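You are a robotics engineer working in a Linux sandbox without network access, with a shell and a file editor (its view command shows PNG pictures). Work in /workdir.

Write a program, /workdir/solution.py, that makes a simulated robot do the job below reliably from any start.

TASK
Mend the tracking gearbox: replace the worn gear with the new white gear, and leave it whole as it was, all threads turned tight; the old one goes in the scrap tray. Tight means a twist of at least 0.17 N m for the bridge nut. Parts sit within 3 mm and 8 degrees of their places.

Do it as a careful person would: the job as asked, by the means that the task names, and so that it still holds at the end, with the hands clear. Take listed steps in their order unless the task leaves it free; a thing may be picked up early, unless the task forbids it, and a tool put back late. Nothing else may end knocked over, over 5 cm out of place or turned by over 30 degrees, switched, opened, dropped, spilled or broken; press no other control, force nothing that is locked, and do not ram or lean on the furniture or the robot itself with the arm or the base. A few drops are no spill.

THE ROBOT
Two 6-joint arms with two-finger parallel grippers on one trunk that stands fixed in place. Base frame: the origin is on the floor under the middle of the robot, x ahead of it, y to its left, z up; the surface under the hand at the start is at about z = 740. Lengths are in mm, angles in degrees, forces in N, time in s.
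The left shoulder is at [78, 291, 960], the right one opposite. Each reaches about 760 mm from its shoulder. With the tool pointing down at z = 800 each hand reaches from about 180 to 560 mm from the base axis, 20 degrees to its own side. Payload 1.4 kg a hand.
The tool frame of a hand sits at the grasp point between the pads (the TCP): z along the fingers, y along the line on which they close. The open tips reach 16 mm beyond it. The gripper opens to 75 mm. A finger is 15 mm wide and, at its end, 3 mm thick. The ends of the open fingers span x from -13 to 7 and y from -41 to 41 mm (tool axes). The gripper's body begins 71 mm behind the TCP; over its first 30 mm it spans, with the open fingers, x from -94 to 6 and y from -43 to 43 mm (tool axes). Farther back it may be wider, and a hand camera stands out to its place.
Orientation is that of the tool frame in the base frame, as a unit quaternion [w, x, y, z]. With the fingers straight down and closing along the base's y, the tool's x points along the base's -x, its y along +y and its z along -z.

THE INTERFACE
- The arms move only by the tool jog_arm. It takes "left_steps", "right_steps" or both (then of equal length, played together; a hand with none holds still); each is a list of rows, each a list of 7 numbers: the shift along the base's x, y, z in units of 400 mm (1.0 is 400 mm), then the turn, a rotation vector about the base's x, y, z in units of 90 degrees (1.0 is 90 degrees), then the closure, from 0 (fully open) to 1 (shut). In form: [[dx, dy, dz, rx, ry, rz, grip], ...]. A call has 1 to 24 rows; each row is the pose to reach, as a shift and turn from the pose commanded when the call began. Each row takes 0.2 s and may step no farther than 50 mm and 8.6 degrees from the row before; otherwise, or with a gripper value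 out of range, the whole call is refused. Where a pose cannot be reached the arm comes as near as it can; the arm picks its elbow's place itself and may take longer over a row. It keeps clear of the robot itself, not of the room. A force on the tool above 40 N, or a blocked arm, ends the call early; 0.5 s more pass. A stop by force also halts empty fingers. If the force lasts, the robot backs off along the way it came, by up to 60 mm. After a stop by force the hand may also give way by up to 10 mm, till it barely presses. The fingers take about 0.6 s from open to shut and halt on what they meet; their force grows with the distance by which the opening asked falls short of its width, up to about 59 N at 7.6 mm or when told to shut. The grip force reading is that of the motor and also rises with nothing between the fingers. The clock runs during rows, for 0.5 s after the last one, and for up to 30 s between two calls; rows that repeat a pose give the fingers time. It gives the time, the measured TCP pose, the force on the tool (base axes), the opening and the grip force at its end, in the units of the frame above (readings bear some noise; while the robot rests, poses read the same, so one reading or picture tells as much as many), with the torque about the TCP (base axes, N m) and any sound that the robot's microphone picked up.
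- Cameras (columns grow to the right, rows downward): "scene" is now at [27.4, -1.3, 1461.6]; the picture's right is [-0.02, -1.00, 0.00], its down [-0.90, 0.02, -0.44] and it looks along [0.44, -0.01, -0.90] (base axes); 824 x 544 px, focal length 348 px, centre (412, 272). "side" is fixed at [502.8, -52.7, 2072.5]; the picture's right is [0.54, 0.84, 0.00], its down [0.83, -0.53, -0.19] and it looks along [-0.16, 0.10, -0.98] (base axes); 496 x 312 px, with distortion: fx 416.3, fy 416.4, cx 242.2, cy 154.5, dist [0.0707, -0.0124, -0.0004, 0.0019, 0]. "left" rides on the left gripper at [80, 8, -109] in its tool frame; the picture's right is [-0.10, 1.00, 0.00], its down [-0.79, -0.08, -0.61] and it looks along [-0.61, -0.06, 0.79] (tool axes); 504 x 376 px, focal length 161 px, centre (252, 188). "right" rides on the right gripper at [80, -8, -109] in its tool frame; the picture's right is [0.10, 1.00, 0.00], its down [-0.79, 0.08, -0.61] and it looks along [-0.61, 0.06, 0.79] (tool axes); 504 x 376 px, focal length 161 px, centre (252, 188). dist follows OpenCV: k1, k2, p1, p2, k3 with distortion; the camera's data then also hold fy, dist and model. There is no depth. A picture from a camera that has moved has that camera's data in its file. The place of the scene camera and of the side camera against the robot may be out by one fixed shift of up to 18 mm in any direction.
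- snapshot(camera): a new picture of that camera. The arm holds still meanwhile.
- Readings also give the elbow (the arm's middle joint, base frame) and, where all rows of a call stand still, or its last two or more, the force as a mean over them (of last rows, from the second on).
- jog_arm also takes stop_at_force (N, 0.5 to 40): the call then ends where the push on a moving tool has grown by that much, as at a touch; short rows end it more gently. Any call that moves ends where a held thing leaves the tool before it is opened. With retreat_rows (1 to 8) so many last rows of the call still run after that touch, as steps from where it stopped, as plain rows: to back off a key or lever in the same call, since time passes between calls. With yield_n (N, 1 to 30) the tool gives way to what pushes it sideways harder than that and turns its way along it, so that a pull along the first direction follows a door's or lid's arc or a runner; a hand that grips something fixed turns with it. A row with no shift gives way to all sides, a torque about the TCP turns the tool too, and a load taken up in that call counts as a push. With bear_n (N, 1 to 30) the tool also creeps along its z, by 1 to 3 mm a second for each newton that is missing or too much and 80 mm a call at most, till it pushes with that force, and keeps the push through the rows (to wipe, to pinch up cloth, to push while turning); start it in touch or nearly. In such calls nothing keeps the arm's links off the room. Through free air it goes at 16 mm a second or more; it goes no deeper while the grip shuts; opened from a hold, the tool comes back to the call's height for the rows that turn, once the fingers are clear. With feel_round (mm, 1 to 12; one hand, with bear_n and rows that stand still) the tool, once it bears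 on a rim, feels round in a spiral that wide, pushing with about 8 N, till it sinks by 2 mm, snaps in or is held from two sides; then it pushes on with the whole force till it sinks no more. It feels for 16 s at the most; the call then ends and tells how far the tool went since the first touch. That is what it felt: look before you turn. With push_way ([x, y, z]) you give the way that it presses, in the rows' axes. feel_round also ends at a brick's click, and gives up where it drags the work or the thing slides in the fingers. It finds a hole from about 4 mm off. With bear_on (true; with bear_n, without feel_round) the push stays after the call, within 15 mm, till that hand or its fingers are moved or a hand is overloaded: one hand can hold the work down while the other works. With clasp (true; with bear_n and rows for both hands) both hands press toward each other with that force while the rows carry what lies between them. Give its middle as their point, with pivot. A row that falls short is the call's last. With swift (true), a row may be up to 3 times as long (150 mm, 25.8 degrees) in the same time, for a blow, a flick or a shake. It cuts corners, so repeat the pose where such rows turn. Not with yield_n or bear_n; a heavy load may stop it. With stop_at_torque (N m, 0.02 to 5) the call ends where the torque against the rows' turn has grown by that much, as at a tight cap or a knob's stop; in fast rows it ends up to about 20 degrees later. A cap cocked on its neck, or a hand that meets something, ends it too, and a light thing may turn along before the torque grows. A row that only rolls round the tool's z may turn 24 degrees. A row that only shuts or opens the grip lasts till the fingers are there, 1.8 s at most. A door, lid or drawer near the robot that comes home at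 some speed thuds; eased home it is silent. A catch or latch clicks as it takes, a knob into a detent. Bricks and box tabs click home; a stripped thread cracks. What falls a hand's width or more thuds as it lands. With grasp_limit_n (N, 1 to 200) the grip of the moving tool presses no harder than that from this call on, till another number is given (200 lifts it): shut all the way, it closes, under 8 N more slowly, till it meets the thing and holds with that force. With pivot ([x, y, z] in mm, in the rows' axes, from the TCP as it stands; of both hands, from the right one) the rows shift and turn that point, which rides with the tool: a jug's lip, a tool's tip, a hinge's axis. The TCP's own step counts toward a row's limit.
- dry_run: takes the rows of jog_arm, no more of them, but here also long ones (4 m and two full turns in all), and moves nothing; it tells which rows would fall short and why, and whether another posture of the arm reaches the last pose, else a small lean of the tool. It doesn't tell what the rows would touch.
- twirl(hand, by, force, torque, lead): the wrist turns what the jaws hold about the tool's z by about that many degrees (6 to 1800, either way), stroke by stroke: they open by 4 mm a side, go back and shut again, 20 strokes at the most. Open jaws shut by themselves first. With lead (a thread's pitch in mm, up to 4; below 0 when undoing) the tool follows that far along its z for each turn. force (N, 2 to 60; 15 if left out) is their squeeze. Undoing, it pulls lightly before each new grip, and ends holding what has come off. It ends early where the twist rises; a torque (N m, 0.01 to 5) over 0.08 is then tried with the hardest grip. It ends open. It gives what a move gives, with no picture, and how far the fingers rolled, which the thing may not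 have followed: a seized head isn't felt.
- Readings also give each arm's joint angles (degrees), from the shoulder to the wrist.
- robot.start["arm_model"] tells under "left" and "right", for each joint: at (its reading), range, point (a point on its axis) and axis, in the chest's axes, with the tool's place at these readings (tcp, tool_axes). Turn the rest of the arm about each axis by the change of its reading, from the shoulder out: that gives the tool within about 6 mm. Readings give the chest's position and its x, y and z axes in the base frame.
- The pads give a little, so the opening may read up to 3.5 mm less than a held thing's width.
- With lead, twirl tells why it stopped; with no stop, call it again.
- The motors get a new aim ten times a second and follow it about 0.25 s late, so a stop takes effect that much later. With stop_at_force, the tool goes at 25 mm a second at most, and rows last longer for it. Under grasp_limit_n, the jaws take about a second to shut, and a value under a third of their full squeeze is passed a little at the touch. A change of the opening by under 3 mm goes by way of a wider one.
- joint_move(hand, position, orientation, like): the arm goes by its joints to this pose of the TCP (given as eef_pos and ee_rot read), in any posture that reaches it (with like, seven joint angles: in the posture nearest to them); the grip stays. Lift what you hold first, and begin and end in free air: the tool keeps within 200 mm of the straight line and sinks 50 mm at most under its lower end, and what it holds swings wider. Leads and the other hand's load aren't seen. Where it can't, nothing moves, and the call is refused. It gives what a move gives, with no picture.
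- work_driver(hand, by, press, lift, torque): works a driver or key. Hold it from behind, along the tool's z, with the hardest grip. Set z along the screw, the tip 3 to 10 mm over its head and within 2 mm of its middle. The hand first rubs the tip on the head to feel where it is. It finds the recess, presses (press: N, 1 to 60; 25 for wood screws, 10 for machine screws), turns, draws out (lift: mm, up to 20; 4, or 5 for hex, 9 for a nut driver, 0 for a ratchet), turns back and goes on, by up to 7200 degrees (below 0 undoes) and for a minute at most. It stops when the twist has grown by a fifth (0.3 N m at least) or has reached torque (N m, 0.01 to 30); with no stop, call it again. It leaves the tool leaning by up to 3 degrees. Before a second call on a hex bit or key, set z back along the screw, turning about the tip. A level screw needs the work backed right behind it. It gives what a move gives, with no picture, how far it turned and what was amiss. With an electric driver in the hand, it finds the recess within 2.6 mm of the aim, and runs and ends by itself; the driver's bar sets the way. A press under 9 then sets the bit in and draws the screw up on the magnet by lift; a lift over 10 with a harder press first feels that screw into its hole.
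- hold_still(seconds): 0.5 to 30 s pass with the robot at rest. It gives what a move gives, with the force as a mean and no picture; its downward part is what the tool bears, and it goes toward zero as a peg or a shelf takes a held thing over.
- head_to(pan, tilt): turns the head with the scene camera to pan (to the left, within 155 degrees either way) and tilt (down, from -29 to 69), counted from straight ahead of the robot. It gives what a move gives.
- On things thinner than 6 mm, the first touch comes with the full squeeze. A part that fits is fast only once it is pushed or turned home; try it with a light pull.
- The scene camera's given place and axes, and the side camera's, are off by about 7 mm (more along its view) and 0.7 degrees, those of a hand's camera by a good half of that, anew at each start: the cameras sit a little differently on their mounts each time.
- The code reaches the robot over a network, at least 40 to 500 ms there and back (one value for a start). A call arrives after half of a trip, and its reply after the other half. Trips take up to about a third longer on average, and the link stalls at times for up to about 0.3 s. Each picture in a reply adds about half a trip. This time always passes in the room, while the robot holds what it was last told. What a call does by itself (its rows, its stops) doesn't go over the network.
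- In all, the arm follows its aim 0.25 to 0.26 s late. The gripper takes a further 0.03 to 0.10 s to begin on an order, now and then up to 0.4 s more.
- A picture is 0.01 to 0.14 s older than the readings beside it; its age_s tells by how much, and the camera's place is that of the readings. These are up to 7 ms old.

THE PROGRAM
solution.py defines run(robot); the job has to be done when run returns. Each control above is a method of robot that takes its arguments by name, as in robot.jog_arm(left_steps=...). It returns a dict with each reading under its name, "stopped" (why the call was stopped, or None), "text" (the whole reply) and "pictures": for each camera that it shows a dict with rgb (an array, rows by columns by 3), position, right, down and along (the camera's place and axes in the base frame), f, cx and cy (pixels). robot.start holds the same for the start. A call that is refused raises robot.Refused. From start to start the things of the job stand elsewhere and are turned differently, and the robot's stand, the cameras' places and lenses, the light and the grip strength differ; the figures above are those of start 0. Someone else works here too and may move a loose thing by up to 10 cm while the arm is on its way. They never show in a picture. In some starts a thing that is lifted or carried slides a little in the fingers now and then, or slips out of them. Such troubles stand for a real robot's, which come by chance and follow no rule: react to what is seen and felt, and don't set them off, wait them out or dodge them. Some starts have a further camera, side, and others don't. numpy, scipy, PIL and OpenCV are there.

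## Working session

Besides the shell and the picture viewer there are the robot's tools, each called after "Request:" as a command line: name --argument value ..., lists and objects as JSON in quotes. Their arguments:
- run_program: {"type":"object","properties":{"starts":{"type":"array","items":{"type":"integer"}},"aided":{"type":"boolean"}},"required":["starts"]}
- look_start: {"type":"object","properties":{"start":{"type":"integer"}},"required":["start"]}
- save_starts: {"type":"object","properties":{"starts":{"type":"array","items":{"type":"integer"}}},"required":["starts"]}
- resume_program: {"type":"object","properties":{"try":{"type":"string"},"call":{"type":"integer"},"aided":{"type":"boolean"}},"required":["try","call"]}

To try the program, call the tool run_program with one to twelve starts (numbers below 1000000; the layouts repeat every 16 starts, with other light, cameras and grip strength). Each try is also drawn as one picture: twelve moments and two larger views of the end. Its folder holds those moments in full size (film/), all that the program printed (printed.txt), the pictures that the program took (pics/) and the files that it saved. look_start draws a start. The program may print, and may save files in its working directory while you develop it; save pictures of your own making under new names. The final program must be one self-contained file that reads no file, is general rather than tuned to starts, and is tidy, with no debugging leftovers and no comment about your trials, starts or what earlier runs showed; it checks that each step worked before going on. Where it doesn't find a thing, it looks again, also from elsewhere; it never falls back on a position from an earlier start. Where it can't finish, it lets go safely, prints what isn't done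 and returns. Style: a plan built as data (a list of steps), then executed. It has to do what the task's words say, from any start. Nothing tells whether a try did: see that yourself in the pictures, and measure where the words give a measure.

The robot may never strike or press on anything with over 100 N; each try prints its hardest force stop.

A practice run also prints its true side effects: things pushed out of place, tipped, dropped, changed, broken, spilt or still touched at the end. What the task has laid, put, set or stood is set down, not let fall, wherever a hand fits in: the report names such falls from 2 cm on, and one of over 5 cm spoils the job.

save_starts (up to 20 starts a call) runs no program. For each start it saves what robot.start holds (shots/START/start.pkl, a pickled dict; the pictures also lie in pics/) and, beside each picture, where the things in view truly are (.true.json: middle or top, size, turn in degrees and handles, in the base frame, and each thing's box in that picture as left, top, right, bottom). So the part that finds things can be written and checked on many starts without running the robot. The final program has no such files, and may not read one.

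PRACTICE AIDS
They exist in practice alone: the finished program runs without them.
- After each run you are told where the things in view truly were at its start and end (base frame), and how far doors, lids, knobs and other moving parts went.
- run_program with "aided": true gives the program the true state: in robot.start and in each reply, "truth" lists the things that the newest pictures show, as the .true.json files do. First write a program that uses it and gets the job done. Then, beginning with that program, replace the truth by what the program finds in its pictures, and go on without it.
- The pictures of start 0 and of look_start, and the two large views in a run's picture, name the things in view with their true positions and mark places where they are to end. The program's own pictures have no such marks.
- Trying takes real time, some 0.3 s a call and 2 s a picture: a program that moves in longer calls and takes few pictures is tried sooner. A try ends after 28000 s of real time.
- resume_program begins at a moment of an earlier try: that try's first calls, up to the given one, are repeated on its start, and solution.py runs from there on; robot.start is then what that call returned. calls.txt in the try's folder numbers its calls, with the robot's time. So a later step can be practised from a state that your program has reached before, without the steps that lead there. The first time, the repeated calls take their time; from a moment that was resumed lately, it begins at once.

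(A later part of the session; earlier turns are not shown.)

```bash
cd /workdir/runs; for s in 35 36 43 48 19; do echo "== $s"; grep -E 'SWING|PASS|Trace|Error|Trouble' 017_start$s/trace.txt | sed 's/0\.\([0-9][0-9]\)\//.\1\//g'; done
```

```text
== 35
SWING left 32 -92.47770654242788 -32.47770654242789 27.52229345757211
PASS up 0 56:.01/-0.2 52:.05/-0.6 | 48:.14/0.1 44:.28/0.7 40:.50/0.8 36:.53/0.7 32:.83/0.8 count 0.62 | true [   0 -105   85] yaw 139 tilt 0 e
PASS up 3 56:.05/-0.7 52:.04/0.4 | 48:.11/1.2 44:.19/1.2 40:.34/1.3 36:.43/1.6 32:.42/1.8 28:.32/1.8 18:.28/2.0 8:.20/2.0 -2:.21/2.0 -12:.24/2.4 -22:.22/2.2 -31:.22/2.3 -41:.20/2.0 -51:.13/1.9 count 0.34 | true [  -1 -105   85] yaw 28 tilt 0 er
PASS up -2 56:.02/0.6 52:.06/0.6 | 48:.13/0.9 44:.27/1.0 40:.29/1.1 36:.41/1.2 32:.32/1.5 28:.27/1.6 18:.20/1.6 8:.16/1.6 -2:.12/1.2 -12:.23/2.1 -22:.15/2.0 -31:.19/1.7 -41:.15/1.6 -51:.14/1.7 count 0.38 | true [  -1 -105   85] yaw 46 tilt 0 er
PASS up 5 56:.02/1.5 52:.02/2.4 | 48:.10/2.5 44:.10/2.5 40:.10/2.5 36:.06/2.6 32:.13/2.7 28:.05/3.0 18:.07/2.7 8:.11/2.8 -2:.11/2.7 -12:.12/2.7 -22:.06/2.9 -31:.10/2.7 -41:.15/2.5 -51:.12/2.4 count 0.43 | true [  -1 -105   85] yaw 61 tilt 0 er
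PASS up 0 56:.02/-0.2 52:.06/-0.3 | 48:.15/0.3 44:.30/0.4 40:.44/0.7 36:.59/0.7 32:.80/0.9 count 0.71 | true [  -1 -105   85] yaw 169 tilt 0 e
PASS up 3 56:.04/-0.8 52:.04/-0.6 | 48:.15/0.0 44:.19/0.2 40:.30/0.2 36:.42/0.4 32:.72/0.6 count 0.67 | true [  -1 -105   85] yaw 158 tilt 0 e
== 36
SWING left 16 -113.71131674139431 -33.71131674139432 46.28868325860568
PASS up 0 66:.06/0.5 62:.01/0.6 | 58:.05/2.1 54:.07/2.0 50:.07/2.2 46:.10/2.2 42:.08/2.3 38:.06/2.1 28:.06/2.2 18:.04/2.0 8:.03/2.1 -2:.09/2.3 -12:.08/2.4 -22:.08/2.3 -31:.10/2.4 -41:.11/2.2 -51:.09/2.2 -61:.11/2.2 count 0.54 | true [  -1 -105   85] yaw 105 tilt 0 e
PASS up 3 66:.07/4.8 62:.10/3.9 | 58:.12/3.8 54:.06/3.5 50:.11/4.1 46:.07/3.8 42:.08/4.0 38:.08/3.6 28:.05/3.9 18:.04/4.1 8:.05/3.9 -2:.06/3.7 -12:.08/4.1 -22:.06/4.1 -31:.09/4.1 -41:.08/3.9 -51:.09/3.7 -61:.04/3.9 count 0.64 | true [  -1 -105   85] yaw 140 tilt 0 e
PASS up -2 66:-.02/1.1 62:.02/0.7 | 58:.07/1.8 54:.05/1.9 50:.08/1.8 46:.08/1.9 42:.06/1.8 38:.12/2.0 28:.09/1.8 18:.10/1.7 8:.10/1.7 -2:.09/1.9 -12:.10/2.2 -22:.10/1.9 -31:.11/1.9 -41:.15/2.1 -51:.10/2.1 -61:.14/2.0 count 0.30 | true [   0 -105   85] yaw 14 tilt 0 er
PASS up 5 66:.05/6.8 62:.05/5.7 | 58:.04/6.4 54:.03/5.8 50:.05/6.3 46:.04/6.3 42:.10/6.1 38:.09/6.1 28:.05/5.9 18:.08/5.9 8:.06/5.8 -2:.09/6.1 -12:.07/6.1 -22:.06/6.4 -31:.04/6.2 -41:.06/6.0 -51:.04/5.9 -61:.05/5.9 count 0.40 | true [   0 -105   85] yaw 47 tilt 0 er
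PASS up 0 66:.04/3.3 62:.05/2.3 | 58:.07/2.8 54:.05/2.3 50:.07/2.3 46:.04/2.4 42:.07/2.5 38:.07/2.3 28:.07/2.5 18:.08/2.2 8:.02/2.3 -2:.05/2.5 -12:.09/2.4 -22:.06/2.6 -31:.08/3.0 -41:.04/2.6 -51:.05/2.7 -61:.06/2.7 count 0.50 | true [   0 -105   85] yaw 83 tilt 0 er
PASS up 3 66:.03/5.5 62:.02/5.1 | 58:.03/5.1 54:.02/5.2 50:.06/5.2 46:.03/5.2 42:.02/5.1 38:.02/5.0 28:.01/5.2 18:.06/5.1 8:.04/5.7 -2:.07/5.0 -12:.06/5.5 -22:.09/5.0 -31:.03/5.3 -41:.06/5.5 -51:.04/5.5 -61:.03/5.4 count 0.60 | true [  -1 -105   85] yaw 119 tilt 0 e
== 43
SWING right 32 -41.42193170715762 28.57806829284238 98.57806829284237
PASS up 0 66:.01/-5.1 61:.03/0.4 | 57:.23/0.3 53:.24/0.3 49:.44/0.4 45:.57/0.4 41:.78/0.5 count 0.73 | true [   0 -105   85] yaw 176 tilt 0 e
PASS up 3 66:.03/-0.5 61:.03/1.9 | 57:.08/1.4 53:.16/1.5 49:.14/1.4 45:.09/1.7 41:.13/1.6 37:.15/1.9 27:.08/1.6 17:.07/1.6 7:.02/1.7 -2:.15/2.3 -12:.16/2.2 -22:.14/1.9 -32:.23/1.7 -42:.15/1.9 -52:.16/1.7 -62:.14/1.4 count 0.39 | true [   0 -105   85] yaw 52 tilt 0 er
PASS up -2 66:.00/-9.3 61:-.01/-3.3 | 57:.37/-3.1 53:.76/-3.4 count 0.76 | true [   0 -105   85] yaw -171 tilt 0 
PASS up 5 66:.01/-0.3 61:.04/3.5 | 57:.10/3.5 53:.06/3.6 49:.05/3.5 45:.05/3.5 41:.03/3.4 37:.01/3.5 27:.06/3.8 17:.04/3.8 7:.05/3.4 -2:.07/4.2 -12:.07/3.8 -22:.02/3.7 -32:.05/3.4 -42:.06/3.2 -52:.08/3.2 -62:.00/3.1 count 0.42 | true [   0 -105   85] yaw 69 tilt 0 er
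PASS up 0 66:.02/-6.0 61:.04/-2.0 | 57:.21/-2.0 53:.39/-1.9 49:.67/-1.8 count 0.78 | true [  -1 -105   85] yaw -163 tilt 0 
PASS up 3 66:.02/-2.2 61:.02/1.6 | 57:.21/1.5 53:.17/1.5 49:.17/1.6 45:.16/1.6 41:.14/1.6 37:.17/1.7 27:.08/1.7 17:.04/1.9 7:.06/1.9 -2:.16/2.3 -12:.20/2.2 -22:.25/1.7 -32:.29/1.8 -42:.21/1.8 -52:.22/1.6 -62:.09/1.6 count 0.44 | true [  -1 -105   85] yaw 73 tilt 0 er
== 48
SWING right 8 -56.427606590588944 43.572393409411056 143.57239340941106
PASS up 0 66:.04/5.7 62:.01/5.6 | 58:.07/5.5 54:.03/5.5 50:.06/5.4 46:.07/5.5 42:.07/5.6 38:.05/5.3 28:.04/5.5 18:.02/5.7 8:.04/5.6 -1:.06/5.6 -11:.05/5.6 -21:.03/5.4 -31:.07/5.4 -41:.09/5.3 -51:.02/5.1 -61:.07/5.3 count 0.21 | true [   0 -105   85] yaw -14 tilt 0 e
PASS up 3 66:.01/9.8 62:-.01/9.8 | 58:.07/9.8 54:.06/9.9 50:.09/9.8 46:.07/9.9 42:.05/10.0 38:.05/9.8 28:.08/9.6 18:.06/9.5 8:.06/9.7 -1:.08/9.9 -11:.05/10.0 -21:.09/9.9 -31:.04/9.9 -41:.09/9.8 -51:.07/9.6 -61:.07/9.6 count 0.42 | true [   0 -105   85] yaw 61 tilt 0 er
PASS up -2 66:.04/0.8 62:.03/0.6 | 58:.20/1.5 54:.20/1.0 50:.17/1.3 46:.15/1.3 42:.10/1.4 38:.15/1.5 28:.11/1.4 18:.15/1.4 8:.07/1.4 -1:.06/1.2 -11:.10/1.0 -21:.20/1.0 -31:.30/1.2 -41:.31/1.3 -51:.34/1.2 -61:.27/1.1 count 0.64 | true [   0 -105   85] yaw 145 tilt 0 e
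PASS up 5 66:-.01/9.6 62:.02/10.7 | 58:.04/10.6 54:.06/10.6 50:.03/10.6 46:.05/10.9 42:.09/10.5 38:.06/10.5 28:.05/10.5 18:.06/10.7 8:.04/10.5 -1:.08/10.3 -11:.10/10.6 -21:.06/10.6 -31:.10/10.5 -41:.07/10.5 -51:.08/10.3 -61:.09/10.2 count 0.30 | true [   0 -105   85] yaw 23 tilt 0 er
PASS up 0 66:.02/7.8 62:.02/5.3 | 58:.08/5.3 54:.07/5.4 50:.10/4.9 46:.06/5.1 42:.10/5.1 38:.05/5.0 28:.02/4.9 18:.06/5.0 8:.04/5.2 -1:.06/4.9 -11:.05/4.7 -21:.09/5.0 -31:.05/5.1 -41:.06/5.0 -51:.11/4.6 -61:.06/4.6 count 0.51 | true [   0 -105   85] yaw 100 tilt 0 e
PASS up 3 66:.03/6.9 62:.01/10.0 | 58:.05/10.0 54:.05/10.2 50:.07/10.2 46:.08/10.1 42:.03/10.2 38:.06/9.8 28:.04/10.0 18:.06/10.0 8:.09/10.0 -1:.03/9.9 -11:.07/9.7 -21:.06/9.6 -31:.05/9.9 -41:.05/9.5 -51:.07/9.5 -61:.13/9.6 count 0.72 | true [   0 -105   85] yaw 177 tilt 0 e
== 19
SWING left 32 -92.15120928794883 -32.15120928794883 27.84879071205117
PASS up 0 56:.04/-0.2 52:.08/-0.3 | 48:.11/0.6 44:.27/0.7 40:.46/0.9 36:.62/1.1 count 0.63 | true [   0 -105   85] yaw 136 tilt 0 e
PASS up 3 56:.03/-0.0 52:.02/0.1 | 48:.12/0.8 44:.39/0.9 40:.50/1.2 36:.63/1.3 count 0.59 | true [   0 -105   85] yaw 118 tilt 0 e
PASS up -2 56:.04/0.8 52:.04/0.6 | 48:.09/0.8 44:.15/1.2 40:.37/1.2 36:.49/1.5 32:.36/1.7 28:.33/1.9 18:.17/2.1 8:.17/2.3 -2:.20/2.2 -12:.21/2.4 -22:.16/2.5 -32:.14/2.1 -42:.18/2.0 -52:.19/1.9 count 0.31 | true [   0 -105   85] yaw 18 tilt 0 er
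PASS up 5 56:.06/-1.4 52:.08/2.0 | 48:.10/2.5 44:.09/2.2 40:.07/2.3 36:.12/2.4 32:.13/2.5 28:.13/2.6 18:.09/2.6 8:.11/2.7 -2:.16/2.8 -12:.16/2.6 -22:.14/3.2 -32:.08/3.1 -42:.11/2.8 -52:.09/2.6 count 0.35 | true [  -1 -105   85] yaw 32 tilt 0 er
PASS up 0 56:.05/-0.1 52:.07/0.0 | 48:.09/0.4 44:.33/0.6 40:.47/0.7 36:.61/1.0 count 0.65 | true [  -1 -105   85] yaw 139 tilt 0 e
PASS up 3 56:.03/-0.4 52:.03/-0.4 | 48:.15/0.6 44:.36/1.0 40:.45/1.2 36:.49/1.3 32:.68/1.4 count 0.60 | true [  -1 -105   85] yaw 118 tilt 0 e
```

```bash
cd /workdir/dev; ls; wc -l src/*; cat build.sh
```

```text
ba.py
base0.py
build.sh
exp
fing.py
fit003.pkl
fit003b.pkl
fit004.pkl
kin0.py
lag.py
lib.py
looks.py
m012.pkl
mont.py
qe.pkl
show.py
src
src_v1
src_v2
src_v3
src_v4
t1.py
t10.py
t11.py
t12.py
t13.py
t14.py
t15.py
t16.py
t17.py
t18.py
t19.py
t2.py
t20.py
t21.py
t22.py
t23.py
t24.py
t25.py
t26.py
t27.py
t28.py
t29.py
t3.py
t30.py
t31.py
t32.py
t33.py
t34.py
t4.py
t5.py
t6.py
t7.py
t8.py
t9.py
vis0.py
    99 src/a_geometry.py
   245 src/b_models.py
   336 src/c_vision.py
   337 src/d_hand.py
   371 src/e_bench.py
   177 src/f_grips.py
   417 src/g_job.py
    90 src/z_dev.py
  2072 total
#!/bin/bash
# build.sh experiment.py -> dev solution ; build.sh (no args) -> final
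cd /workdir/dev
if [ -n "$1" ]; then cat src/[a-y]_*.py src/z_dev.py "$1" > ../solution.py; else cat src/[a-y]_*.py | grep -v '^ *\(self\|job\)\.say(' > ../solution.py; fi
python3 -m py_compile ../solution.py; rm -rf ../__pycache__
```

```bash
cd /workdir/dev; cat src/g_job.py
```

```text
# ---------------------------------------------------------------- moving the parts

class Mover(Planner):
    """Picks parts up, sets them down and slides them onto their pins."""

    def holding_at(self, place, yaw):
        """The tool's pose that brings the held part to the place; a round part is spun to suit the yaw."""
        target, kind, axis = place @ inverse(self.hold), KINDS[self.held], place[:3, 2]
        if kind.solids[0].round:
            closing, wanted = target[:3, 1], self.grip.pose(place, kind, yaw)[:3, 1]
            spin = np.arctan2(axis @ np.cross(closing, wanted), closing @ wanted)
            target = twist(np.r_[0, 0, 0, spin * axis], place[:3, 3]) @ target
        return target

    def height_over(self, place):
        """How high the held part's foot is over a place."""
        return self.place(self.held)[2, 3] - place[2, 3]

    def reach_for(self, name, grip, yaw):
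        """Brings the open fingers round a part, looking on the way."""
        hand, kind, self.grip = grip.hand, KINDS[name], grip
        lever = kind.solids[0].b
        self.call_up(hand)
        hand.closure = 1 - (grip.width(kind) + SLACK) / hand.OPEN
        hand.travel(shift(z=36) @ grip.pose(self.place(name), kind, yaw), self.safe_height)
        for stage in range(4):
            view = self.look(name in self.seated)
            if name in self.lying and self.watch(name, view) > 15:
                raise Trouble(f"the {name} has been moved")
            target = grip.pose(self.place(name), kind, yaw)
            self.say("reach", name, difference(target, hand.tool))
            if not stage:
                hand.glide(target, 9)
            elif hand.miss(target, lever) < 1 + 0.6 * stage:
                return
            hand.home_in(target, lever, 1.2)
        raise Trouble(f"the fingers do not get round the {name}")

    def take_hold(self, name, grip):
        """Notes that the shut fingers hold a part, which they have centred and squared."""
        self.check_grip(name)
        hold = inverse(self.hand.tool) @ self.place(name)
        hold[1, 3] = 0
        for axis in (2, 1) if grip.side else (2,):
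            hold = moved(hold, np.r_[0, 0, 0, np.cross(hold[:3, axis], hold[:3, axis] * (1, 0, 1))])
        self.forget(name)
        self.held, self.hold, self.taken = name, hold, hold

    def grope(self, target, radius, phase):
        """Circles the held part round the target in a widening spiral, rocking it a little about its pin."""
        centre = (target @ self.hold)[:3, 3]
        rock = 0.3 / POSTS[0] if self.grip.side else 0.02
        radii, angles = np.r_[np.linspace(0.5, radius, 22), 0, 0], phase + np.arange(24) * 2 * np.pi / 7.3
        steps = radii[:, None] * np.c_[np.cos(angles), np.sin(angles), np.zeros((24, 3)), rock * np.sin(1.45 * angles)]
        self.hand.follow(self.hand.path(twist(step, centre) @ target for step in steps), touching=True)

    def slide(self, stages):
        """Slides the held part straight along its pin, groping lightly where it sticks.

        Each stage is a height over the seat and how near it must come; tells whether it got through all.
        """
        hand, name = self.hand, self.held
        seated = shift(z=-self.height_over(self.seat(name))) @ hand.tool
        for height, slack in stages:
            for attempt in range(3):
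                hand.glide(shift(z=height) @ seated, 4, touching=True)
                self.unsettle()
                self.check_grip(name)
                reached = self.height_over(self.seat(name))
                self.say("slide", name, height, reached, difference(hand.tool, shift(z=height) @ seated))
                if abs(height - reached) < slack:
                    break
                if attempt == 2:
                    return False
                self.grope(shift(z=reached + 2.5 * np.sign(height - reached)) @ seated, 2 + attempt, 2.4 * attempt)
        return True

    def draw_off(self):
        """Draws the held part up off its pin; one that sticks is eased back and left there."""
        name, kind, start = self.held, KINDS[self.held], self.hand.tool
        foot, clear = self.height_over(self.seat(name)), kind.pin - kind.seat[2] + 9
        if not self.slide((height, 6) for height in np.linspace(foot, clear, int(abs(clear - foot) / 20) + 2)[1:]):
            self.hand.glide(start, 4, touching=True)
            self.forget(name)
            raise Trouble(f"the {name} sticks on its pin")

    def lift(self):
        """Lifts the held part straight up, clear of everything."""
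        self.hand.rise(self.safe_height, 6)
        self.look()

    def pick(self, name, grip):
        seated = name in self.seated
        self.reach_for(name, grip, self.yaw_for(name, grip, self.place(name)))
        self.hand.follow([0.0])
        self.take_hold(name, grip)
        if seated:
            self.draw_off()
        self.lift()

    def let_go(self):
        """Opens the fingers and draws them up."""
        hand = self.hand
        hand.follow([hand.joints, min(hand.gap + SLACK, hand.OPEN)], touching=True)
        self.held = None
        hand.rise(self.safe_height)

    def put_down(self, spot):
        """Sets the held part down on the spot, lets go, and checks that it lies there."""
        hand, name = self.hand, self.held
        yaw = self.yaw_for(name, self.grip, spot)
        hand.travel(self.holding_at(shift(z=30) @ spot, yaw), self.safe_height)
        self.look()
        hand.glide(self.holding_at(shift(z=-2.5) @ spot, yaw), 6, touching=True)
        self.check_grip(name)
        self.say("down", name, self.height_over(spot))
        if self.height_over(spot) > 9:
            raise Trouble(f"something is in the way of the {name}")
        self.lying[name] = shift(z=-self.height_over(spot)) @ self.place(name)
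        self.kept.pop(name, None)
        self.let_go()
        self.watch(name, self.look())

    def park(self):
        """Lays the held part on a free spot of the board."""
        self.put_down(self.choose_move(self.held, level(self.place(self.held)), self.grip)[1])

    def relay(self, name, goal=None):
        """Moves a part to a free spot; one that was turned up on the way has to be looked at afresh."""
        source = self.place(name)
        grip, spot = self.choose_move(name, source, goal=goal)
        self.say("relay", name, grip.hand.side, grip.lean, np.degrees(tilt(source)), np.degrees(tilt(spot)))
        self.pick(name, grip)
        self.put_down(spot)
        if tilt(source) > np.radians(45):
            self.forget(name)

    def fetch(self, name, goal):
        """Picks a part up so that it can go to the goal; one that lies askew or awkwardly is laid elsewhere first."""
        for _ in range(5):
            place = self.locate(name)
            grips = self.choose_grips(name, [place, goal]) if tilt(place) < np.radians(6) else []
            if grips:
                return self.pick(name, grips[0][1])
            self.relay(name, goal)
        raise Trouble(f"no hand can take the {name} to its place")

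    def lower_onto_pin(self):
        """Aims the held part over its pin and slides it down; each time it does not go on, aims a little aside."""
        hand, name, kind = self.hand, self.held, KINDS[self.held]
        yaw, top = self.yaw_for(name, self.grip, self.seat(name)), kind.pin - kind.seat[2]
        depths = np.linspace(top - 7, kind.lands - 3, int((top - kind.lands) / 18) + 2)
        stages = [(top - 7, 3.5)] + [(height, 6) for height in depths[1:]]
        hand.travel(self.holding_at(self.seat(name, top + 16), yaw), self.safe_height)
        self.look(True)
        for attempt in range(8):
            aside = shift(*np.sqrt(max(attempt - 1, 0)) * np.array([np.cos(2.4 * attempt), np.sin(2.4 * attempt)]))
            hand.glide(aside @ self.holding_at(self.seat(name, top + 4), yaw), 4)
            self.look(True)
            hand.home_in(aside @ self.holding_at(self.seat(name, top + 3), yaw), kind.solids[0].b, 0.6)
            self.say("aimed", name)
            if self.slide(stages):
                return
            wrong = self.height_over(self.seat(name, top))
            if abs(wrong) < 6:  # it rests on the pin's top, which tells how it truly sits in the fingers
                self.hold = self.taken = inverse(hand.tool) @ shift(z=-wrong) @ self.place(name)
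            self.draw_off()
        raise Trouble(f"the {name} does not go onto its pin")


class Turner(Mover):
    """Turns the nuts, stroke by stroke. A falling yaw screws a nut down."""
    TIGHT = 0.17  # N m
    MARGINS = (0.13, 0.04)  # added to that for the thread's friction and the noise: in full, and at the least

    def yaw_on(self, name):
        """The tool's yaw, counted without a break across the whole stroke."""
        bearing = self.hand.bearing(self.seat(name))
        return bearing + (np.degrees(heading(self.hand.tool)) - bearing + 180) % 360 - 180

    def circle(self, name, to, pitch=0.0, press=0.0):
        """A joint path round a nut from the present yaw to another, following a thread of that pitch."""
        now = self.yaw_on(name)
        yaws = np.linspace(now, to, int(abs(to - now) / 24) + 2)
        heights = np.clip(self.seated[name] + pitch * (yaws - now) / 360, 0, THREAD) - press * (yaws != now)
        return self.hand.path(self.grip.pose(self.seat(name, height), KINDS[name], yaw) for yaw, height in zip(yaws, heights))

    def swing_to(self, name, to):
        """Opens the fingers and takes them round the nut to a yaw; the picture checks the count of its turns."""
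        hand = self.hand
        hand.follow([hand.joints, KINDS[name].width + SLACK] + self.circle(name, to), swift=True)
        counted = np.clip(self.seated[name], 0, THREAD)
        seen = self.height_on_pin(self.look(True), name, counted)
        if seen is not None and abs(seen - counted) > 2:
            self.seated[name] = np.clip(seen, 0, THREAD)

    def get_round(self, name):
        """Brings the open fingers round a nut; gives the swing that turns it."""
        self.call_up(self.choose_swing(name).grip.hand)
        swing = self.choose_swing(name)
        self.reach_for(name, swing.grip, swing.middle)
        return swing

    def stroke(self, name, to, press=0.0, **options):
        """Shuts the fingers on a nut and turns it to a yaw; tells whether nothing stopped it."""
        before, path = self.yaw_on(name), self.circle(name, to, PITCH, press)
        done = self.hand.follow([path[0], 0.0] + path[1:], touching=True, swift=True, **options)
        self.seated[name] += PITCH * (self.yaw_on(name) - before) / 360
        self.unsettle()
        self.say("stroke", name, self.seated[name], done)
        self.check_grip(name)
        return done

    def comes_off(self, name):
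        """Pulls lightly on the gripped nut and keeps it if it follows; else goes back down."""
        hand, before, height = self.hand, self.hand.tool, self.seated[name]
        self.take_hold(name, self.grip)
        hand.glide(shift(z=11) @ before, 4, touching=True)
        self.say("pull", name, hand.tool[2, 3] - before[2, 3])
        if hand.tool[2, 3] - before[2, 3] < 5.5:
            hand.glide(before, 4, touching=True)
            self.held, self.seated[name] = None, height
        return self.held is not None

    def tighten(self, name, swing):
        """Turns a nut on in small steps; tells whether it came to resist hard enough.

        The joints' friction is measured first, with the fingers open. Where the twist stays
        level for some steps, the fingers are slipping on the nut, and the least margin has to do.
        """
        hand, place, torques = self.hand, self.place(name), [0.0] * 3
        yaw, last, step = min(swing.high, swing.middle + 70) - 8, max(swing.low, swing.middle - 70), 4

        def torque_at(yaw):
            hand.follow(hand.path([self.grip.pose(place, KINDS[name], yaw)]) * 6, touching=True)
            self.say("torque", name, yaw - swing.middle, self.yaw_on(name) - swing.middle, self.seated[name])
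            return hand.torque
        self.swing_to(name, yaw + 8)
        friction = np.mean([torque_at(yaw + 4), torque_at(yaw)])
        hand.follow([0.0])
        self.unsettle()
        while yaw - step >= last:
            yaw -= step
            torques.append(torque_at(yaw) - friction)
            self.seated[name] -= PITCH * step / 360
            self.check_grip(name)
            if np.mean(torques[-2:]) > self.TIGHT + self.MARGINS[0] or min(torques[-4:]) > self.TIGHT + self.MARGINS[1]:
                return True
            step = 10 if torques[-1] < self.TIGHT / 2 else 4
        return False


# ---------------------------------------------------------------- the steps of the plan

class Job(Turner):
    """Each step goes on from whatever state an earlier attempt has left, and checks its result."""
    MOST_TURNS = THREAD / PITCH + 5

    def unscrew(self, name):
        """Undoes a nut and lifts it off its stud."""
        swing = self.get_round(name)
        self.swing_to(name, swing.high)
        for _ in range(int(self.MOST_TURNS * 360 / (swing.high - swing.low))):
            self.swing_to(name, swing.low)
            last = self.seated[name] + PITCH * (swing.middle - swing.low) / 360 > THREAD + 0.15 * PITCH
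            self.stroke(name, swing.middle if last else swing.high)
            if last and self.comes_off(name):
                return self.lift()
        raise Trouble(f"the {name} does not come off")

    def take_off(self, name):
        """Lays a part of the gearbox flat on the board."""
        self.locate(name)
        if name in self.seated and KINDS[name].lands:
            self.unscrew(name)
        if name == self.held:
            self.park()
        for _ in range(5):
            place = self.locate(name)
            if tilt(place) < np.radians(6) and abs(place[2, 3] - self.board[2, 3]) < 3:
                return
            self.relay(name)
        raise Trouble(f"the {name} does not come to lie flat on the board")

    def scrap(self, name):
        """Lays a part in the scrap tray."""
        def floor():
            return self.locate("tray") @ shift(z=TRAY[0].high)
        if name != self.held:
            if self.in_tray(self.locate(name)):
                return
            self.fetch(name, floor())
        hand = self.hand
        hand.travel(self.holding_at(shift(z=60) @ floor(), self.yaw_for(name, self.grip, floor())), self.safe_height)
        self.watch("tray", self.look())
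        self.put_down(floor())
        if not self.in_tray(self.lying[name]):
            raise Trouble(f"the {name} does not lie in the tray")

    def check_scrap(self, name):
        """Sees that a part still lies in the scrap tray, and else lays it there again."""
        self.scrap(name)
        view = self.peer_at(self.lying[name][:3, 3], 100)
        self.watch("tray", view)
        self.watch(name, view)

    def fit_on(self, name):
        """Puts a part on its pin and lets it go there."""
        kind = KINDS[name]
        if self.held:
            self.park()
        self.locate(name)
        if self.seated.get(name, np.inf) <= kind.lands:
            return
        self.fetch(name, self.seat(name))
        self.lower_onto_pin()
        self.seated[name] = kind.lands
        self.let_go()
        height = self.height_on_pin(self.look(True), name, kind.lands)
        if height is None:
            self.forget(name)
            raise Trouble(f"the {name} is not on its pin")
        if height > kind.lands + 2.5:
            self.seated[name] = height
            raise Trouble(f"the {name} has not gone home")

    def screw_down(self, name):
        """Runs a nut down its stud in long strokes, and turns it tight in small steps."""
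        self.fit_on(name)
        swing = self.get_round(name)
        self.swing_to(name, swing.low)
        for _ in range(int(2 * self.MOST_TURNS * 360 / (swing.high - swing.low))):
            self.swing_to(name, swing.high)
            spare = 360 * (self.seated[name] / PITCH - 0.4)
            free = spare > 20 and self.stroke(name, max(swing.low, swing.high - spare), 3.0, stop_at_torque=0.6)
            if not free and self.tighten(name, swing):
                break
        else:
            raise Trouble(f"the {name} does not go tight")
        self.swing_to(name, swing.middle)
        self.let_go()
        if self.seated[name] > 2:
            self.unscrew(name)
            raise Trouble(f"the {name} went on crooked")

    def withdraw(self):
        """Takes the working hand clear of the work; unless it holds a part, its fingers open first."""
        if self.hand:
            if not self.held:
                self.let_go()
            self.rest(self.hand)

    def recover(self):
        """After a step went wrong: frees the hand unless it holds a part, and looks at everything anew."""
        self.snags[self.grip] += 1
        if self.held:
            self.hand.follow([0.0])
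            if not self.has_between_fingers(self.held):
                self.forget(self.held)
        self.withdraw()
        if self.board is not None:
            self.review()

    def carry_out(self, step, *things):
        """Tries a step a few times; gives what went wrong the last time, or None once it has worked."""
        self.snags.clear()
        for attempt in range(8):
            try:
                if attempt:
                    self.recover()
                step(self, *things)
                return None
            except (Trouble, self.robot.Refused, np.linalg.LinAlgError) as error:
                trouble = error
                self.say("TROUBLE", None, error)
        return trouble

    def give_up(self):
        """Sets down what the hand holds and takes it clear."""
        if self.held:
            self.park()
        self.withdraw()


PLAN = [
    ("find the gearbox", Job.survey),
    ("choose where to lay the plate", Job.keep_spot, "plate"),
    ("undo the right nut and lay it aside", Job.take_off, "right nut"),
    ("undo the left nut and lay it aside", Job.take_off, "left nut"),
    ("take the plate off", Job.take_off, "plate"),
    ("take the orange gear off", Job.take_off, "orange gear"),
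    ("take the blue gear off", Job.take_off, "blue gear"),
    ("put the worn gear in the scrap tray", Job.scrap, "worn gear"),
    ("fit the white gear", Job.fit_on, "white gear"),
    ("put the blue gear back", Job.fit_on, "blue gear"),
    ("put the orange gear back", Job.fit_on, "orange gear"),
    ("put the plate back", Job.fit_on, "plate"),
    ("put the left nut on", Job.fit_on, "left nut"),
    ("screw the left nut tight", Job.screw_down, "left nut"),
    ("put the right nut on", Job.fit_on, "right nut"),
    ("screw the right nut tight", Job.screw_down, "right nut"),
    ("see that the worn gear is still in the tray", Job.check_scrap, "worn gear"),
    ("take the hands clear", Job.withdraw),
]


def run(robot):
    job = Job(robot)
    for number, (words, *step) in enumerate(PLAN):
        trouble = job.carry_out(*step)
        job.say("MARK", None, number, words)
        if trouble:
            job.carry_out(Job.give_up)
            print(f"Could not {words}: {trouble}.")
            print("Not done: " + "; ".join(later[0] for later in PLAN[number:]) + ".")
            return
    print("The gearbox is mended.")
```

```bash
cd /workdir/dev; cat src/a_geometry.py src/b_models.py
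```

```text
"""Replace the worn gear of the tracking gearbox.

Everything is measured against the gearbox itself: a model of it is fitted to
the hand cameras' pictures, which tells where the fingers truly are. Lengths
are in mm; angles are in radians unless a name or a comment says degrees.
"""
from collections import Counter, namedtuple
from itertools import product

import cv2
import numpy as np
from scipy.optimize import least_squares
from scipy.spatial.transform import Rotation

UP = np.array([0.0, 0.0, 1.0])


class Trouble(Exception):
    """A step did not work."""


# ---------------------------------------------------------------- geometry

def turn(vector):
    return cv2.Rodrigues(np.array(vector, float))[0]


def turn_of(matrix):
    return Rotation.from_matrix(matrix).as_rotvec()


def pose(rotation=np.eye(3), place=(0, 0, 0)):
    out = np.eye(4)
    out[:3, :3], out[:3, 3] = rotation, place
    return out


def shift(x=0.0, y=0.0, z=0.0):
    return pose(place=(x, y, z))


def inverse(frame):
    return pose(frame[:3, :3].T, -frame[:3, :3].T @ frame[:3, 3])


def apply(frame, points):
    return np.asarray(points, float) @ frame[:3, :3].T + frame[:3, 3]


def twist(step, about=np.zeros(3)):
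    """The motion that shifts a point by step[:3] and turns round it by step[3:]."""
    rotation = turn(step[3:])
    return pose(rotation, about - rotation @ about + step[:3])


def difference(to, start):
    """Shift of the origin and turn from one frame to another."""
    return np.r_[to[:3, 3] - start[:3, 3], turn_of(to[:3, :3] @ start[:3, :3].T)]


def moved(frame, step):
    return twist(step, frame[:3, 3]) @ frame


def skew(v):
    return np.array([[0, -v[2], v[1]], [v[2], 0, -v[0]], [-v[1], v[0], 0]])


def carry(lever):
    """Maps a small shift and turn at one point to those at that point plus lever."""
    out = np.eye(6)
    out[:3, 3:] = -skew(lever)
    return out


def heading(frame):
    return np.arctan2(frame[1, 1], frame[0, 1]) - np.pi / 2


def tilt(frame):
    return np.arccos(np.clip(frame[2, 2], -1, 1))


def aligned(frame, axis, about):
    """The frame turned the shortest way, round a point, so that its z lies along the axis."""
    normal = np.cross(frame[:3, 2], axis)
    angle = np.arctan2(np.linalg.norm(normal), frame[:3, 2] @ axis)
    return twist(np.r_[0, 0, 0, normal * angle / max(np.linalg.norm(normal), 1e-12)], about) @ frame


def level(frame):
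    return aligned(frame, UP, frame[:3, 3])


def pointing_down(yaw, lean):
    """Tool axes for a yaw and a lean about the closing line, both in degrees."""
    return turn(np.radians(yaw) * UP) @ turn([0, -np.radians(lean), 0]) @ np.diag([-1.0, 1.0, -1.0])


# ---------------------------------------------------------------- shapes of the things

COLOURS = {
    "wood": (165, 135, 92), "dark": (58, 62, 70), "steel": (135, 135, 125), "hole": (45, 45, 42),
    "brass": (150, 110, 22), "orange": (190, 75, 25), "blue": (45, 70, 175), "worn": (98, 76, 46),
    "white": (195, 195, 185), "red": (140, 25, 25),
}

# An upright box (half sizes a, b) or cylinder (radius a). "edges" tells which
# of its edges are worth measuring: its "outline", the rims of its "ends", or None.
Solid = namedtuple("Solid", "round colour x y low high a b edges")


def box(colour, x, y, low, high, a, b, edges="outline"):
    return Solid(False, colour, x, y, low, high, a, b, edges)


def cylinder(colour, x, y, low, high, radius, edges="outline"):
    return Solid(True, colour, x, y, low, high, radius, radius, edges)


def hole(y, depth, radius):
    return cylinder("hole", 0, y, -0.02, depth + 0.02, radius, "ends")


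def gear_shape(colour, hub, rim=28.4):
    return [cylinder(colour, 0, 0, 0, 7.5, rim), cylinder(colour, 0, 0, 7.5, 18, hub, None), hole(0, 18, 3.0)]


# The gearbox's frame lies on the board under its middle, y towards the motor.
POSTS = (105.0, -105.0)
SHAFTS = (24.0, -13.5, -51.0)
STUD_TOP, SHAFT_TOP = 90.0, 76.0
CHASSIS = (
    [box("dark", 0, 0, 24, 30.6, 44.4, 119.3), cylinder("brass", 0, 61.5, 33, 41, 9, None)]
    + [cylinder("steel", 0, y, 30.6, 71, 6.8) for y in POSTS]
    + [cylinder("steel", 0, y, 71, STUD_TOP, 3) for y in POSTS]
    + [cylinder("steel", 0, y, 30.6, SHAFT_TOP, 2.5) for y in SHAFTS]
    + [cylinder("hole", x, y, 0, 24, 9, None) for x in (-35, 35) for y in (-108, 108)]
)
RESTS = [box("wood", 110, y, 0, 10, 22, 4, None) for y in (-50, 50)]
BOARD = box("wood", 30, 0, -50, 0, 160, 330, None)
TABLE = box("wood", 0, 0, -50, -9, 900, 900, None)
SURROUNDS = box("wood", -35, 0, -50, 0, 235, 460, None)  # where a fallen part is sought
BEHIND_BOARD = [box("wood", 305, 0, 0, 260, 100, 330, None)]
NUT = [cylinder("brass", 0, 0, 4.3, 14.8, 12.35), cylinder("brass", 0, 0, 0, 4.3, 7, None), hole(0, 14.8, 3.6)]
PLATE = [box("steel", 0, 0, 0, 6, 12.1, 118.1)] + [hole(y, 6, 3.6) for y in SHAFTS]
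TRAY = ([box("red", 0, 0, 0, 4, 53.3, 53.3, None)]
        + [box("red", s * 51.3, 0, 1.5, 24, 2, 50) for s in (-1, 1)]
        + [box("red", 0, s * 51.3, 1.5, 24, 50, 2) for s in (-1, 1)])

PITCH, THREAD = 1.0, 6.0  # of the studs: a nut comes free this high over its seat

# seat: the part's foot in the gearbox's frame; pin: top of what it slides onto;
# width: across the grip; tips: height of the fingertips over its foot when held;
# lands: how high over its seat it comes to rest when it is put on.
Kind = namedtuple("Kind", "solids seat pin width tips lands", defaults=[None] * 4 + [0.0])
KINDS = {
    "left nut": Kind(NUT, (0, POSTS[0], 77), STUD_TOP, 23.5, 3.5, THREAD),
    "right nut": Kind(NUT, (0, POSTS[1], 77), STUD_TOP, 23.5, 3.5, THREAD),
    "plate": Kind(PLATE, (0, 0, 71), STUD_TOP, 23, 0.0),
    "orange gear": Kind(gear_shape("orange", 7), (0, SHAFTS[2], 51), SHAFT_TOP, 17.5, 9.5),
    "blue gear": Kind(gear_shape("blue", 9), (0, SHAFTS[1], 42), SHAFT_TOP, 17.5, 9.5),
    "worn gear": Kind(gear_shape("worn", 9, 27), (0, SHAFTS[0], 33), SHAFT_TOP, 17.5, 9.5),
    "white gear": Kind(gear_shape("white", 9), (0, SHAFTS[0], 33), SHAFT_TOP, 17.5, 9.5),
    "tray": Kind(TRAY),
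}


def offset_solids(solids, by):
    return [s._replace(x=s.x + by[0], y=s.y + by[1], low=s.low + by[2], high=s.high + by[2]) for s in solids]


def middle_of(place, solids):
    """The middle of a thing's widest solid."""
    return apply(place, (0, 0, (solids[0].low + solids[0].high) / 2))


def lowest(place, solids):
    """The height of a thing's lowest point."""
    slope = np.abs(place[2, :2])
    return min(apply(place, (s.x, s.y, z))[2] - (s.a * np.hypot(*slope) if s.round else slope @ (s.a, s.b))
               for s in solids for z in (s.low, s.high))


def apart(one, other, solids):
    """How far two poses of a thing differ, in mm; a round thing's spin does not count."""
    main = solids[0]
    points = [(0, 0, main.high), (0, 0, main.high + 15)] + ([] if main.round else [(0, main.b / 2, 0)])
    return np.linalg.norm(apply(one, points) - apply(other, points), axis=1).max()


def attitudes():
    """Rotations that point a thing's axis in all directions, about 30 degrees apart."""
    return [turn(bearing * UP) @ turn((0, slant, 0)) for slant in np.radians(np.arange(0, 181, 30))
            for bearing in np.linspace(0, 2 * np.pi, int(11 * np.sin(slant) + 1.5), endpoint=False)]


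def footprint(solids, spacing=6.0):
    """Points that cover a thing as seen from above, at the height of its widest solid's top."""
    main = solids[0]
    x, y = np.meshgrid(*(np.linspace(-half, half, int(2 * half / spacing) + 2) for half in (main.a, main.b)))
    if main.round:
        x, y = np.array([x, y]) * np.maximum(np.abs(x), np.abs(y)) / (np.hypot(x, y) + 1e-9)
    return np.c_[x.ravel(), y.ravel(), np.full(x.size, main.high)]


def skin(solids):
    """Points on the top and bottom faces of a thing's solids."""
    return np.vstack([footprint([s]) * (1, 1, 0) + (s.x, s.y, z) for s in solids if s.colour != "hole" for z in (s.low, s.high)])


def ray_depth(solid, origin, rays):
    """How far along each ray the solid is met (infinite where it is missed)."""
    x, y = origin[0] - solid.x, origin[1] - solid.y
    with np.errstate(divide="ignore", invalid="ignore"):
        spans = [((solid.low - origin[2]) / rays[:, 2], (solid.high - origin[2]) / rays[:, 2])]
        if solid.round:
            a, b = rays[:, 0] ** 2 + rays[:, 1] ** 2, x * rays[:, 0] + y * rays[:, 1]
            root = np.sqrt(b * b - a * (x * x + y * y - solid.a ** 2))
            spans.append(((-b - root) / a, (-b + root) / a))
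        else:
            spans.append(((-solid.a - x) / rays[:, 0], (solid.a - x) / rays[:, 0]))
            spans.append(((-solid.b - y) / rays[:, 1], (solid.b - y) / rays[:, 1]))
        enter = np.max([np.minimum(*span) for span in spans], 0)
        leave = np.min([np.maximum(*span) for span in spans], 0)
        return np.where((enter < leave) & (enter > 0), enter, np.inf)


def inside(solid, frame, points):
    """How far inside a box's rim each point lies, as seen from above."""
    return ((solid.a, solid.b) - np.abs(apply(inverse(frame), points)[..., :2] - (solid.x, solid.y))).min(-1)


def drop_from(point, bodies):
    """How far below a point the first of the bodies lies."""
    down = np.array([[1e-4, 1e-4, -1]])
    return min(ray_depth(solid, apply(inverse(frame), point), down @ frame[:3, :3])[0]
               for frame, solids in bodies for solid in solids)


def clearance(points, bodies):
    """The least distance from any of the points to any solid of the bodies."""
    least = np.inf
    for frame, solids in bodies:
        local = apply(inverse(frame), points)
        for s in solids:
            x, y = np.abs(local[:, 0] - s.x), np.abs(local[:, 1] - s.y)
            z = np.maximum(s.low - local[:, 2], local[:, 2] - s.high)
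            gaps = np.c_[np.hypot(x, y) - s.a, z] if s.round else np.c_[x - s.a, y - s.b, z]
            least = min(least, (np.linalg.norm(np.maximum(gaps, 0), axis=1) + np.minimum(gaps.max(1), 0)).min())
    return least


def segment(start, end, outward, count):
    """Points on a straight edge, each with the edge's direction and its outward side."""
    start, end = np.array(start, float), np.array(end, float)
    along = (end - start) / np.linalg.norm(end - start)
    points = start + (end - start) * ((np.arange(count) + 0.5) / count)[:, None]
    return np.hstack([points, np.tile(np.r_[along, outward], (count, 1))])


def outline(solid, eye, spacing=2.5):
    """Edge points of a solid as seen from the eye, in the form that segment gives."""
    middle = np.array([solid.x, solid.y, (solid.low + solid.high) / 2])
    half = np.array([solid.a, solid.b, (solid.high - solid.low) / 2])
    eye = eye - middle
    rows = []

    def straight(centre, reach, outward):
        count = max(1, int(2 * np.linalg.norm(reach) / spacing))
        rows.append(segment(middle + centre - reach, middle + centre + reach, outward, count))

    if not solid.round:
        axes = np.eye(3)
        for i, j, k in ((0, 1, 2), (0, 2, 1), (1, 2, 0)):
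            for si, sj in ((-1, -1), (-1, 1), (1, -1), (1, 1)):
                if (si * eye[i] > half[i]) != (sj * eye[j] > half[j]):
                    outward = si * axes[i] + sj * axes[j]
                    straight(outward * half, axes[k] * half[k], outward)
        return np.vstack(rows)
    angles = np.linspace(0, 2 * np.pi, max(16, int(9 * solid.a / spacing)), endpoint=False)
    radial = np.c_[np.cos(angles), np.sin(angles), 0 * angles]
    around = np.cross(UP, radial)
    if solid.edges == "ends":
        return np.hstack([middle + radial * solid.a + np.sign(eye[2]) * half[2] * UP, around, radial])
    for end in (-1, 1):
        shown = (radial @ eye > solid.a) != (end * eye[2] > half[2])
        rows.append(np.hstack([middle + radial * solid.a + end * half[2] * UP, around, radial + end * UP])[shown])
    distance = np.hypot(eye[0], eye[1])
    if distance > 1.2 * solid.a:
        for side in (-1, 1):
            angle = np.arctan2(eye[1], eye[0]) + side * np.arccos(solid.a / distance)
            outward = np.array([np.cos(angle), np.sin(angle), 0])
            straight(outward * solid.a, half[2] * UP, outward)
    return np.vstack(rows)


# ---------------------------------------------------------------- shape of the hand (tool frame)

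TIP = 15.0
WRIST = (-44, 0, -166)
BODY_FRONT = 175.0  # a hand that comes nearer to the robot than this x may meet its body


def finger_back(z):
    return -8.5 - 0.87 * np.maximum(12.5 - z, 0)


def finger_thickness(z):
    return 2.8 + 0.18 * (14 - z) + 0.24 * np.maximum(-13.5 - z, 0)


def finger_edges(gap):
    """The edges of the two fingers that the hand's own camera sees."""
    g = gap / 2
    one = np.vstack([
        segment((6, g + 2.7, 13), (6, g + 7.3, -12.5), (0, 1, 0), 14),
        segment((6, g + 8.2, -14.5), (6, g + 21.5, -46.5), (0, 1, 0), 20),
        segment((6, g + 0.3, 14.25), (6, g + 2.5, 14.25), (0, 0, 1), 3),
        segment((4, g - 0.2, 14), (-7, g - 0.2, 14), (0, -1, 0), 5),
        segment((-10.5, g + 0.2, 10.4), (-22, g + 0.35, -2.7), (0, -1, 0), 9)])
    return np.vstack([one, one * np.tile([1, -1, 1], 3)])


def hand_hulls(gap):
    """Corner points of convex pieces that together cover the hand as its camera sees it."""
    hulls = [[(x, y, z) for x in (7, -60) for y in (-75, 75) for z in (-58, -105)]]
    for side in (-1, 1):
        for heights in ((14.3, -13.5), (-13.5, -72)):
            hulls.append([(x, side * (gap / 2 + y), z) for z in heights
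                          for x in (6, finger_back(z)) for y in (0, finger_thickness(z))])
    return hulls


def hand_points(gap):
    """Points on the fingers, the gripper's body, the camera and the wrist, to test for clearance."""
    points = [(x, side * (gap / 2 + y), z) for z in np.arange(TIP, -60, -5) for side in (-1, 1)
              for x in np.linspace(finger_back(z), 7, int(-finger_back(z) / 6) + 2)
              for y in (0, finger_thickness(z))]
    points += [(x, y, -60) for x in np.linspace(-94, 6, 11) for y in np.linspace(-60, 60, 13)]
    points += [(80 + x, y, -109 + z) for x in (-18, 0, 18) for y in (-24, -12, 0, 12, 24) for z in (-18, 0, 18)]
    return np.array(points + [WRIST])
```

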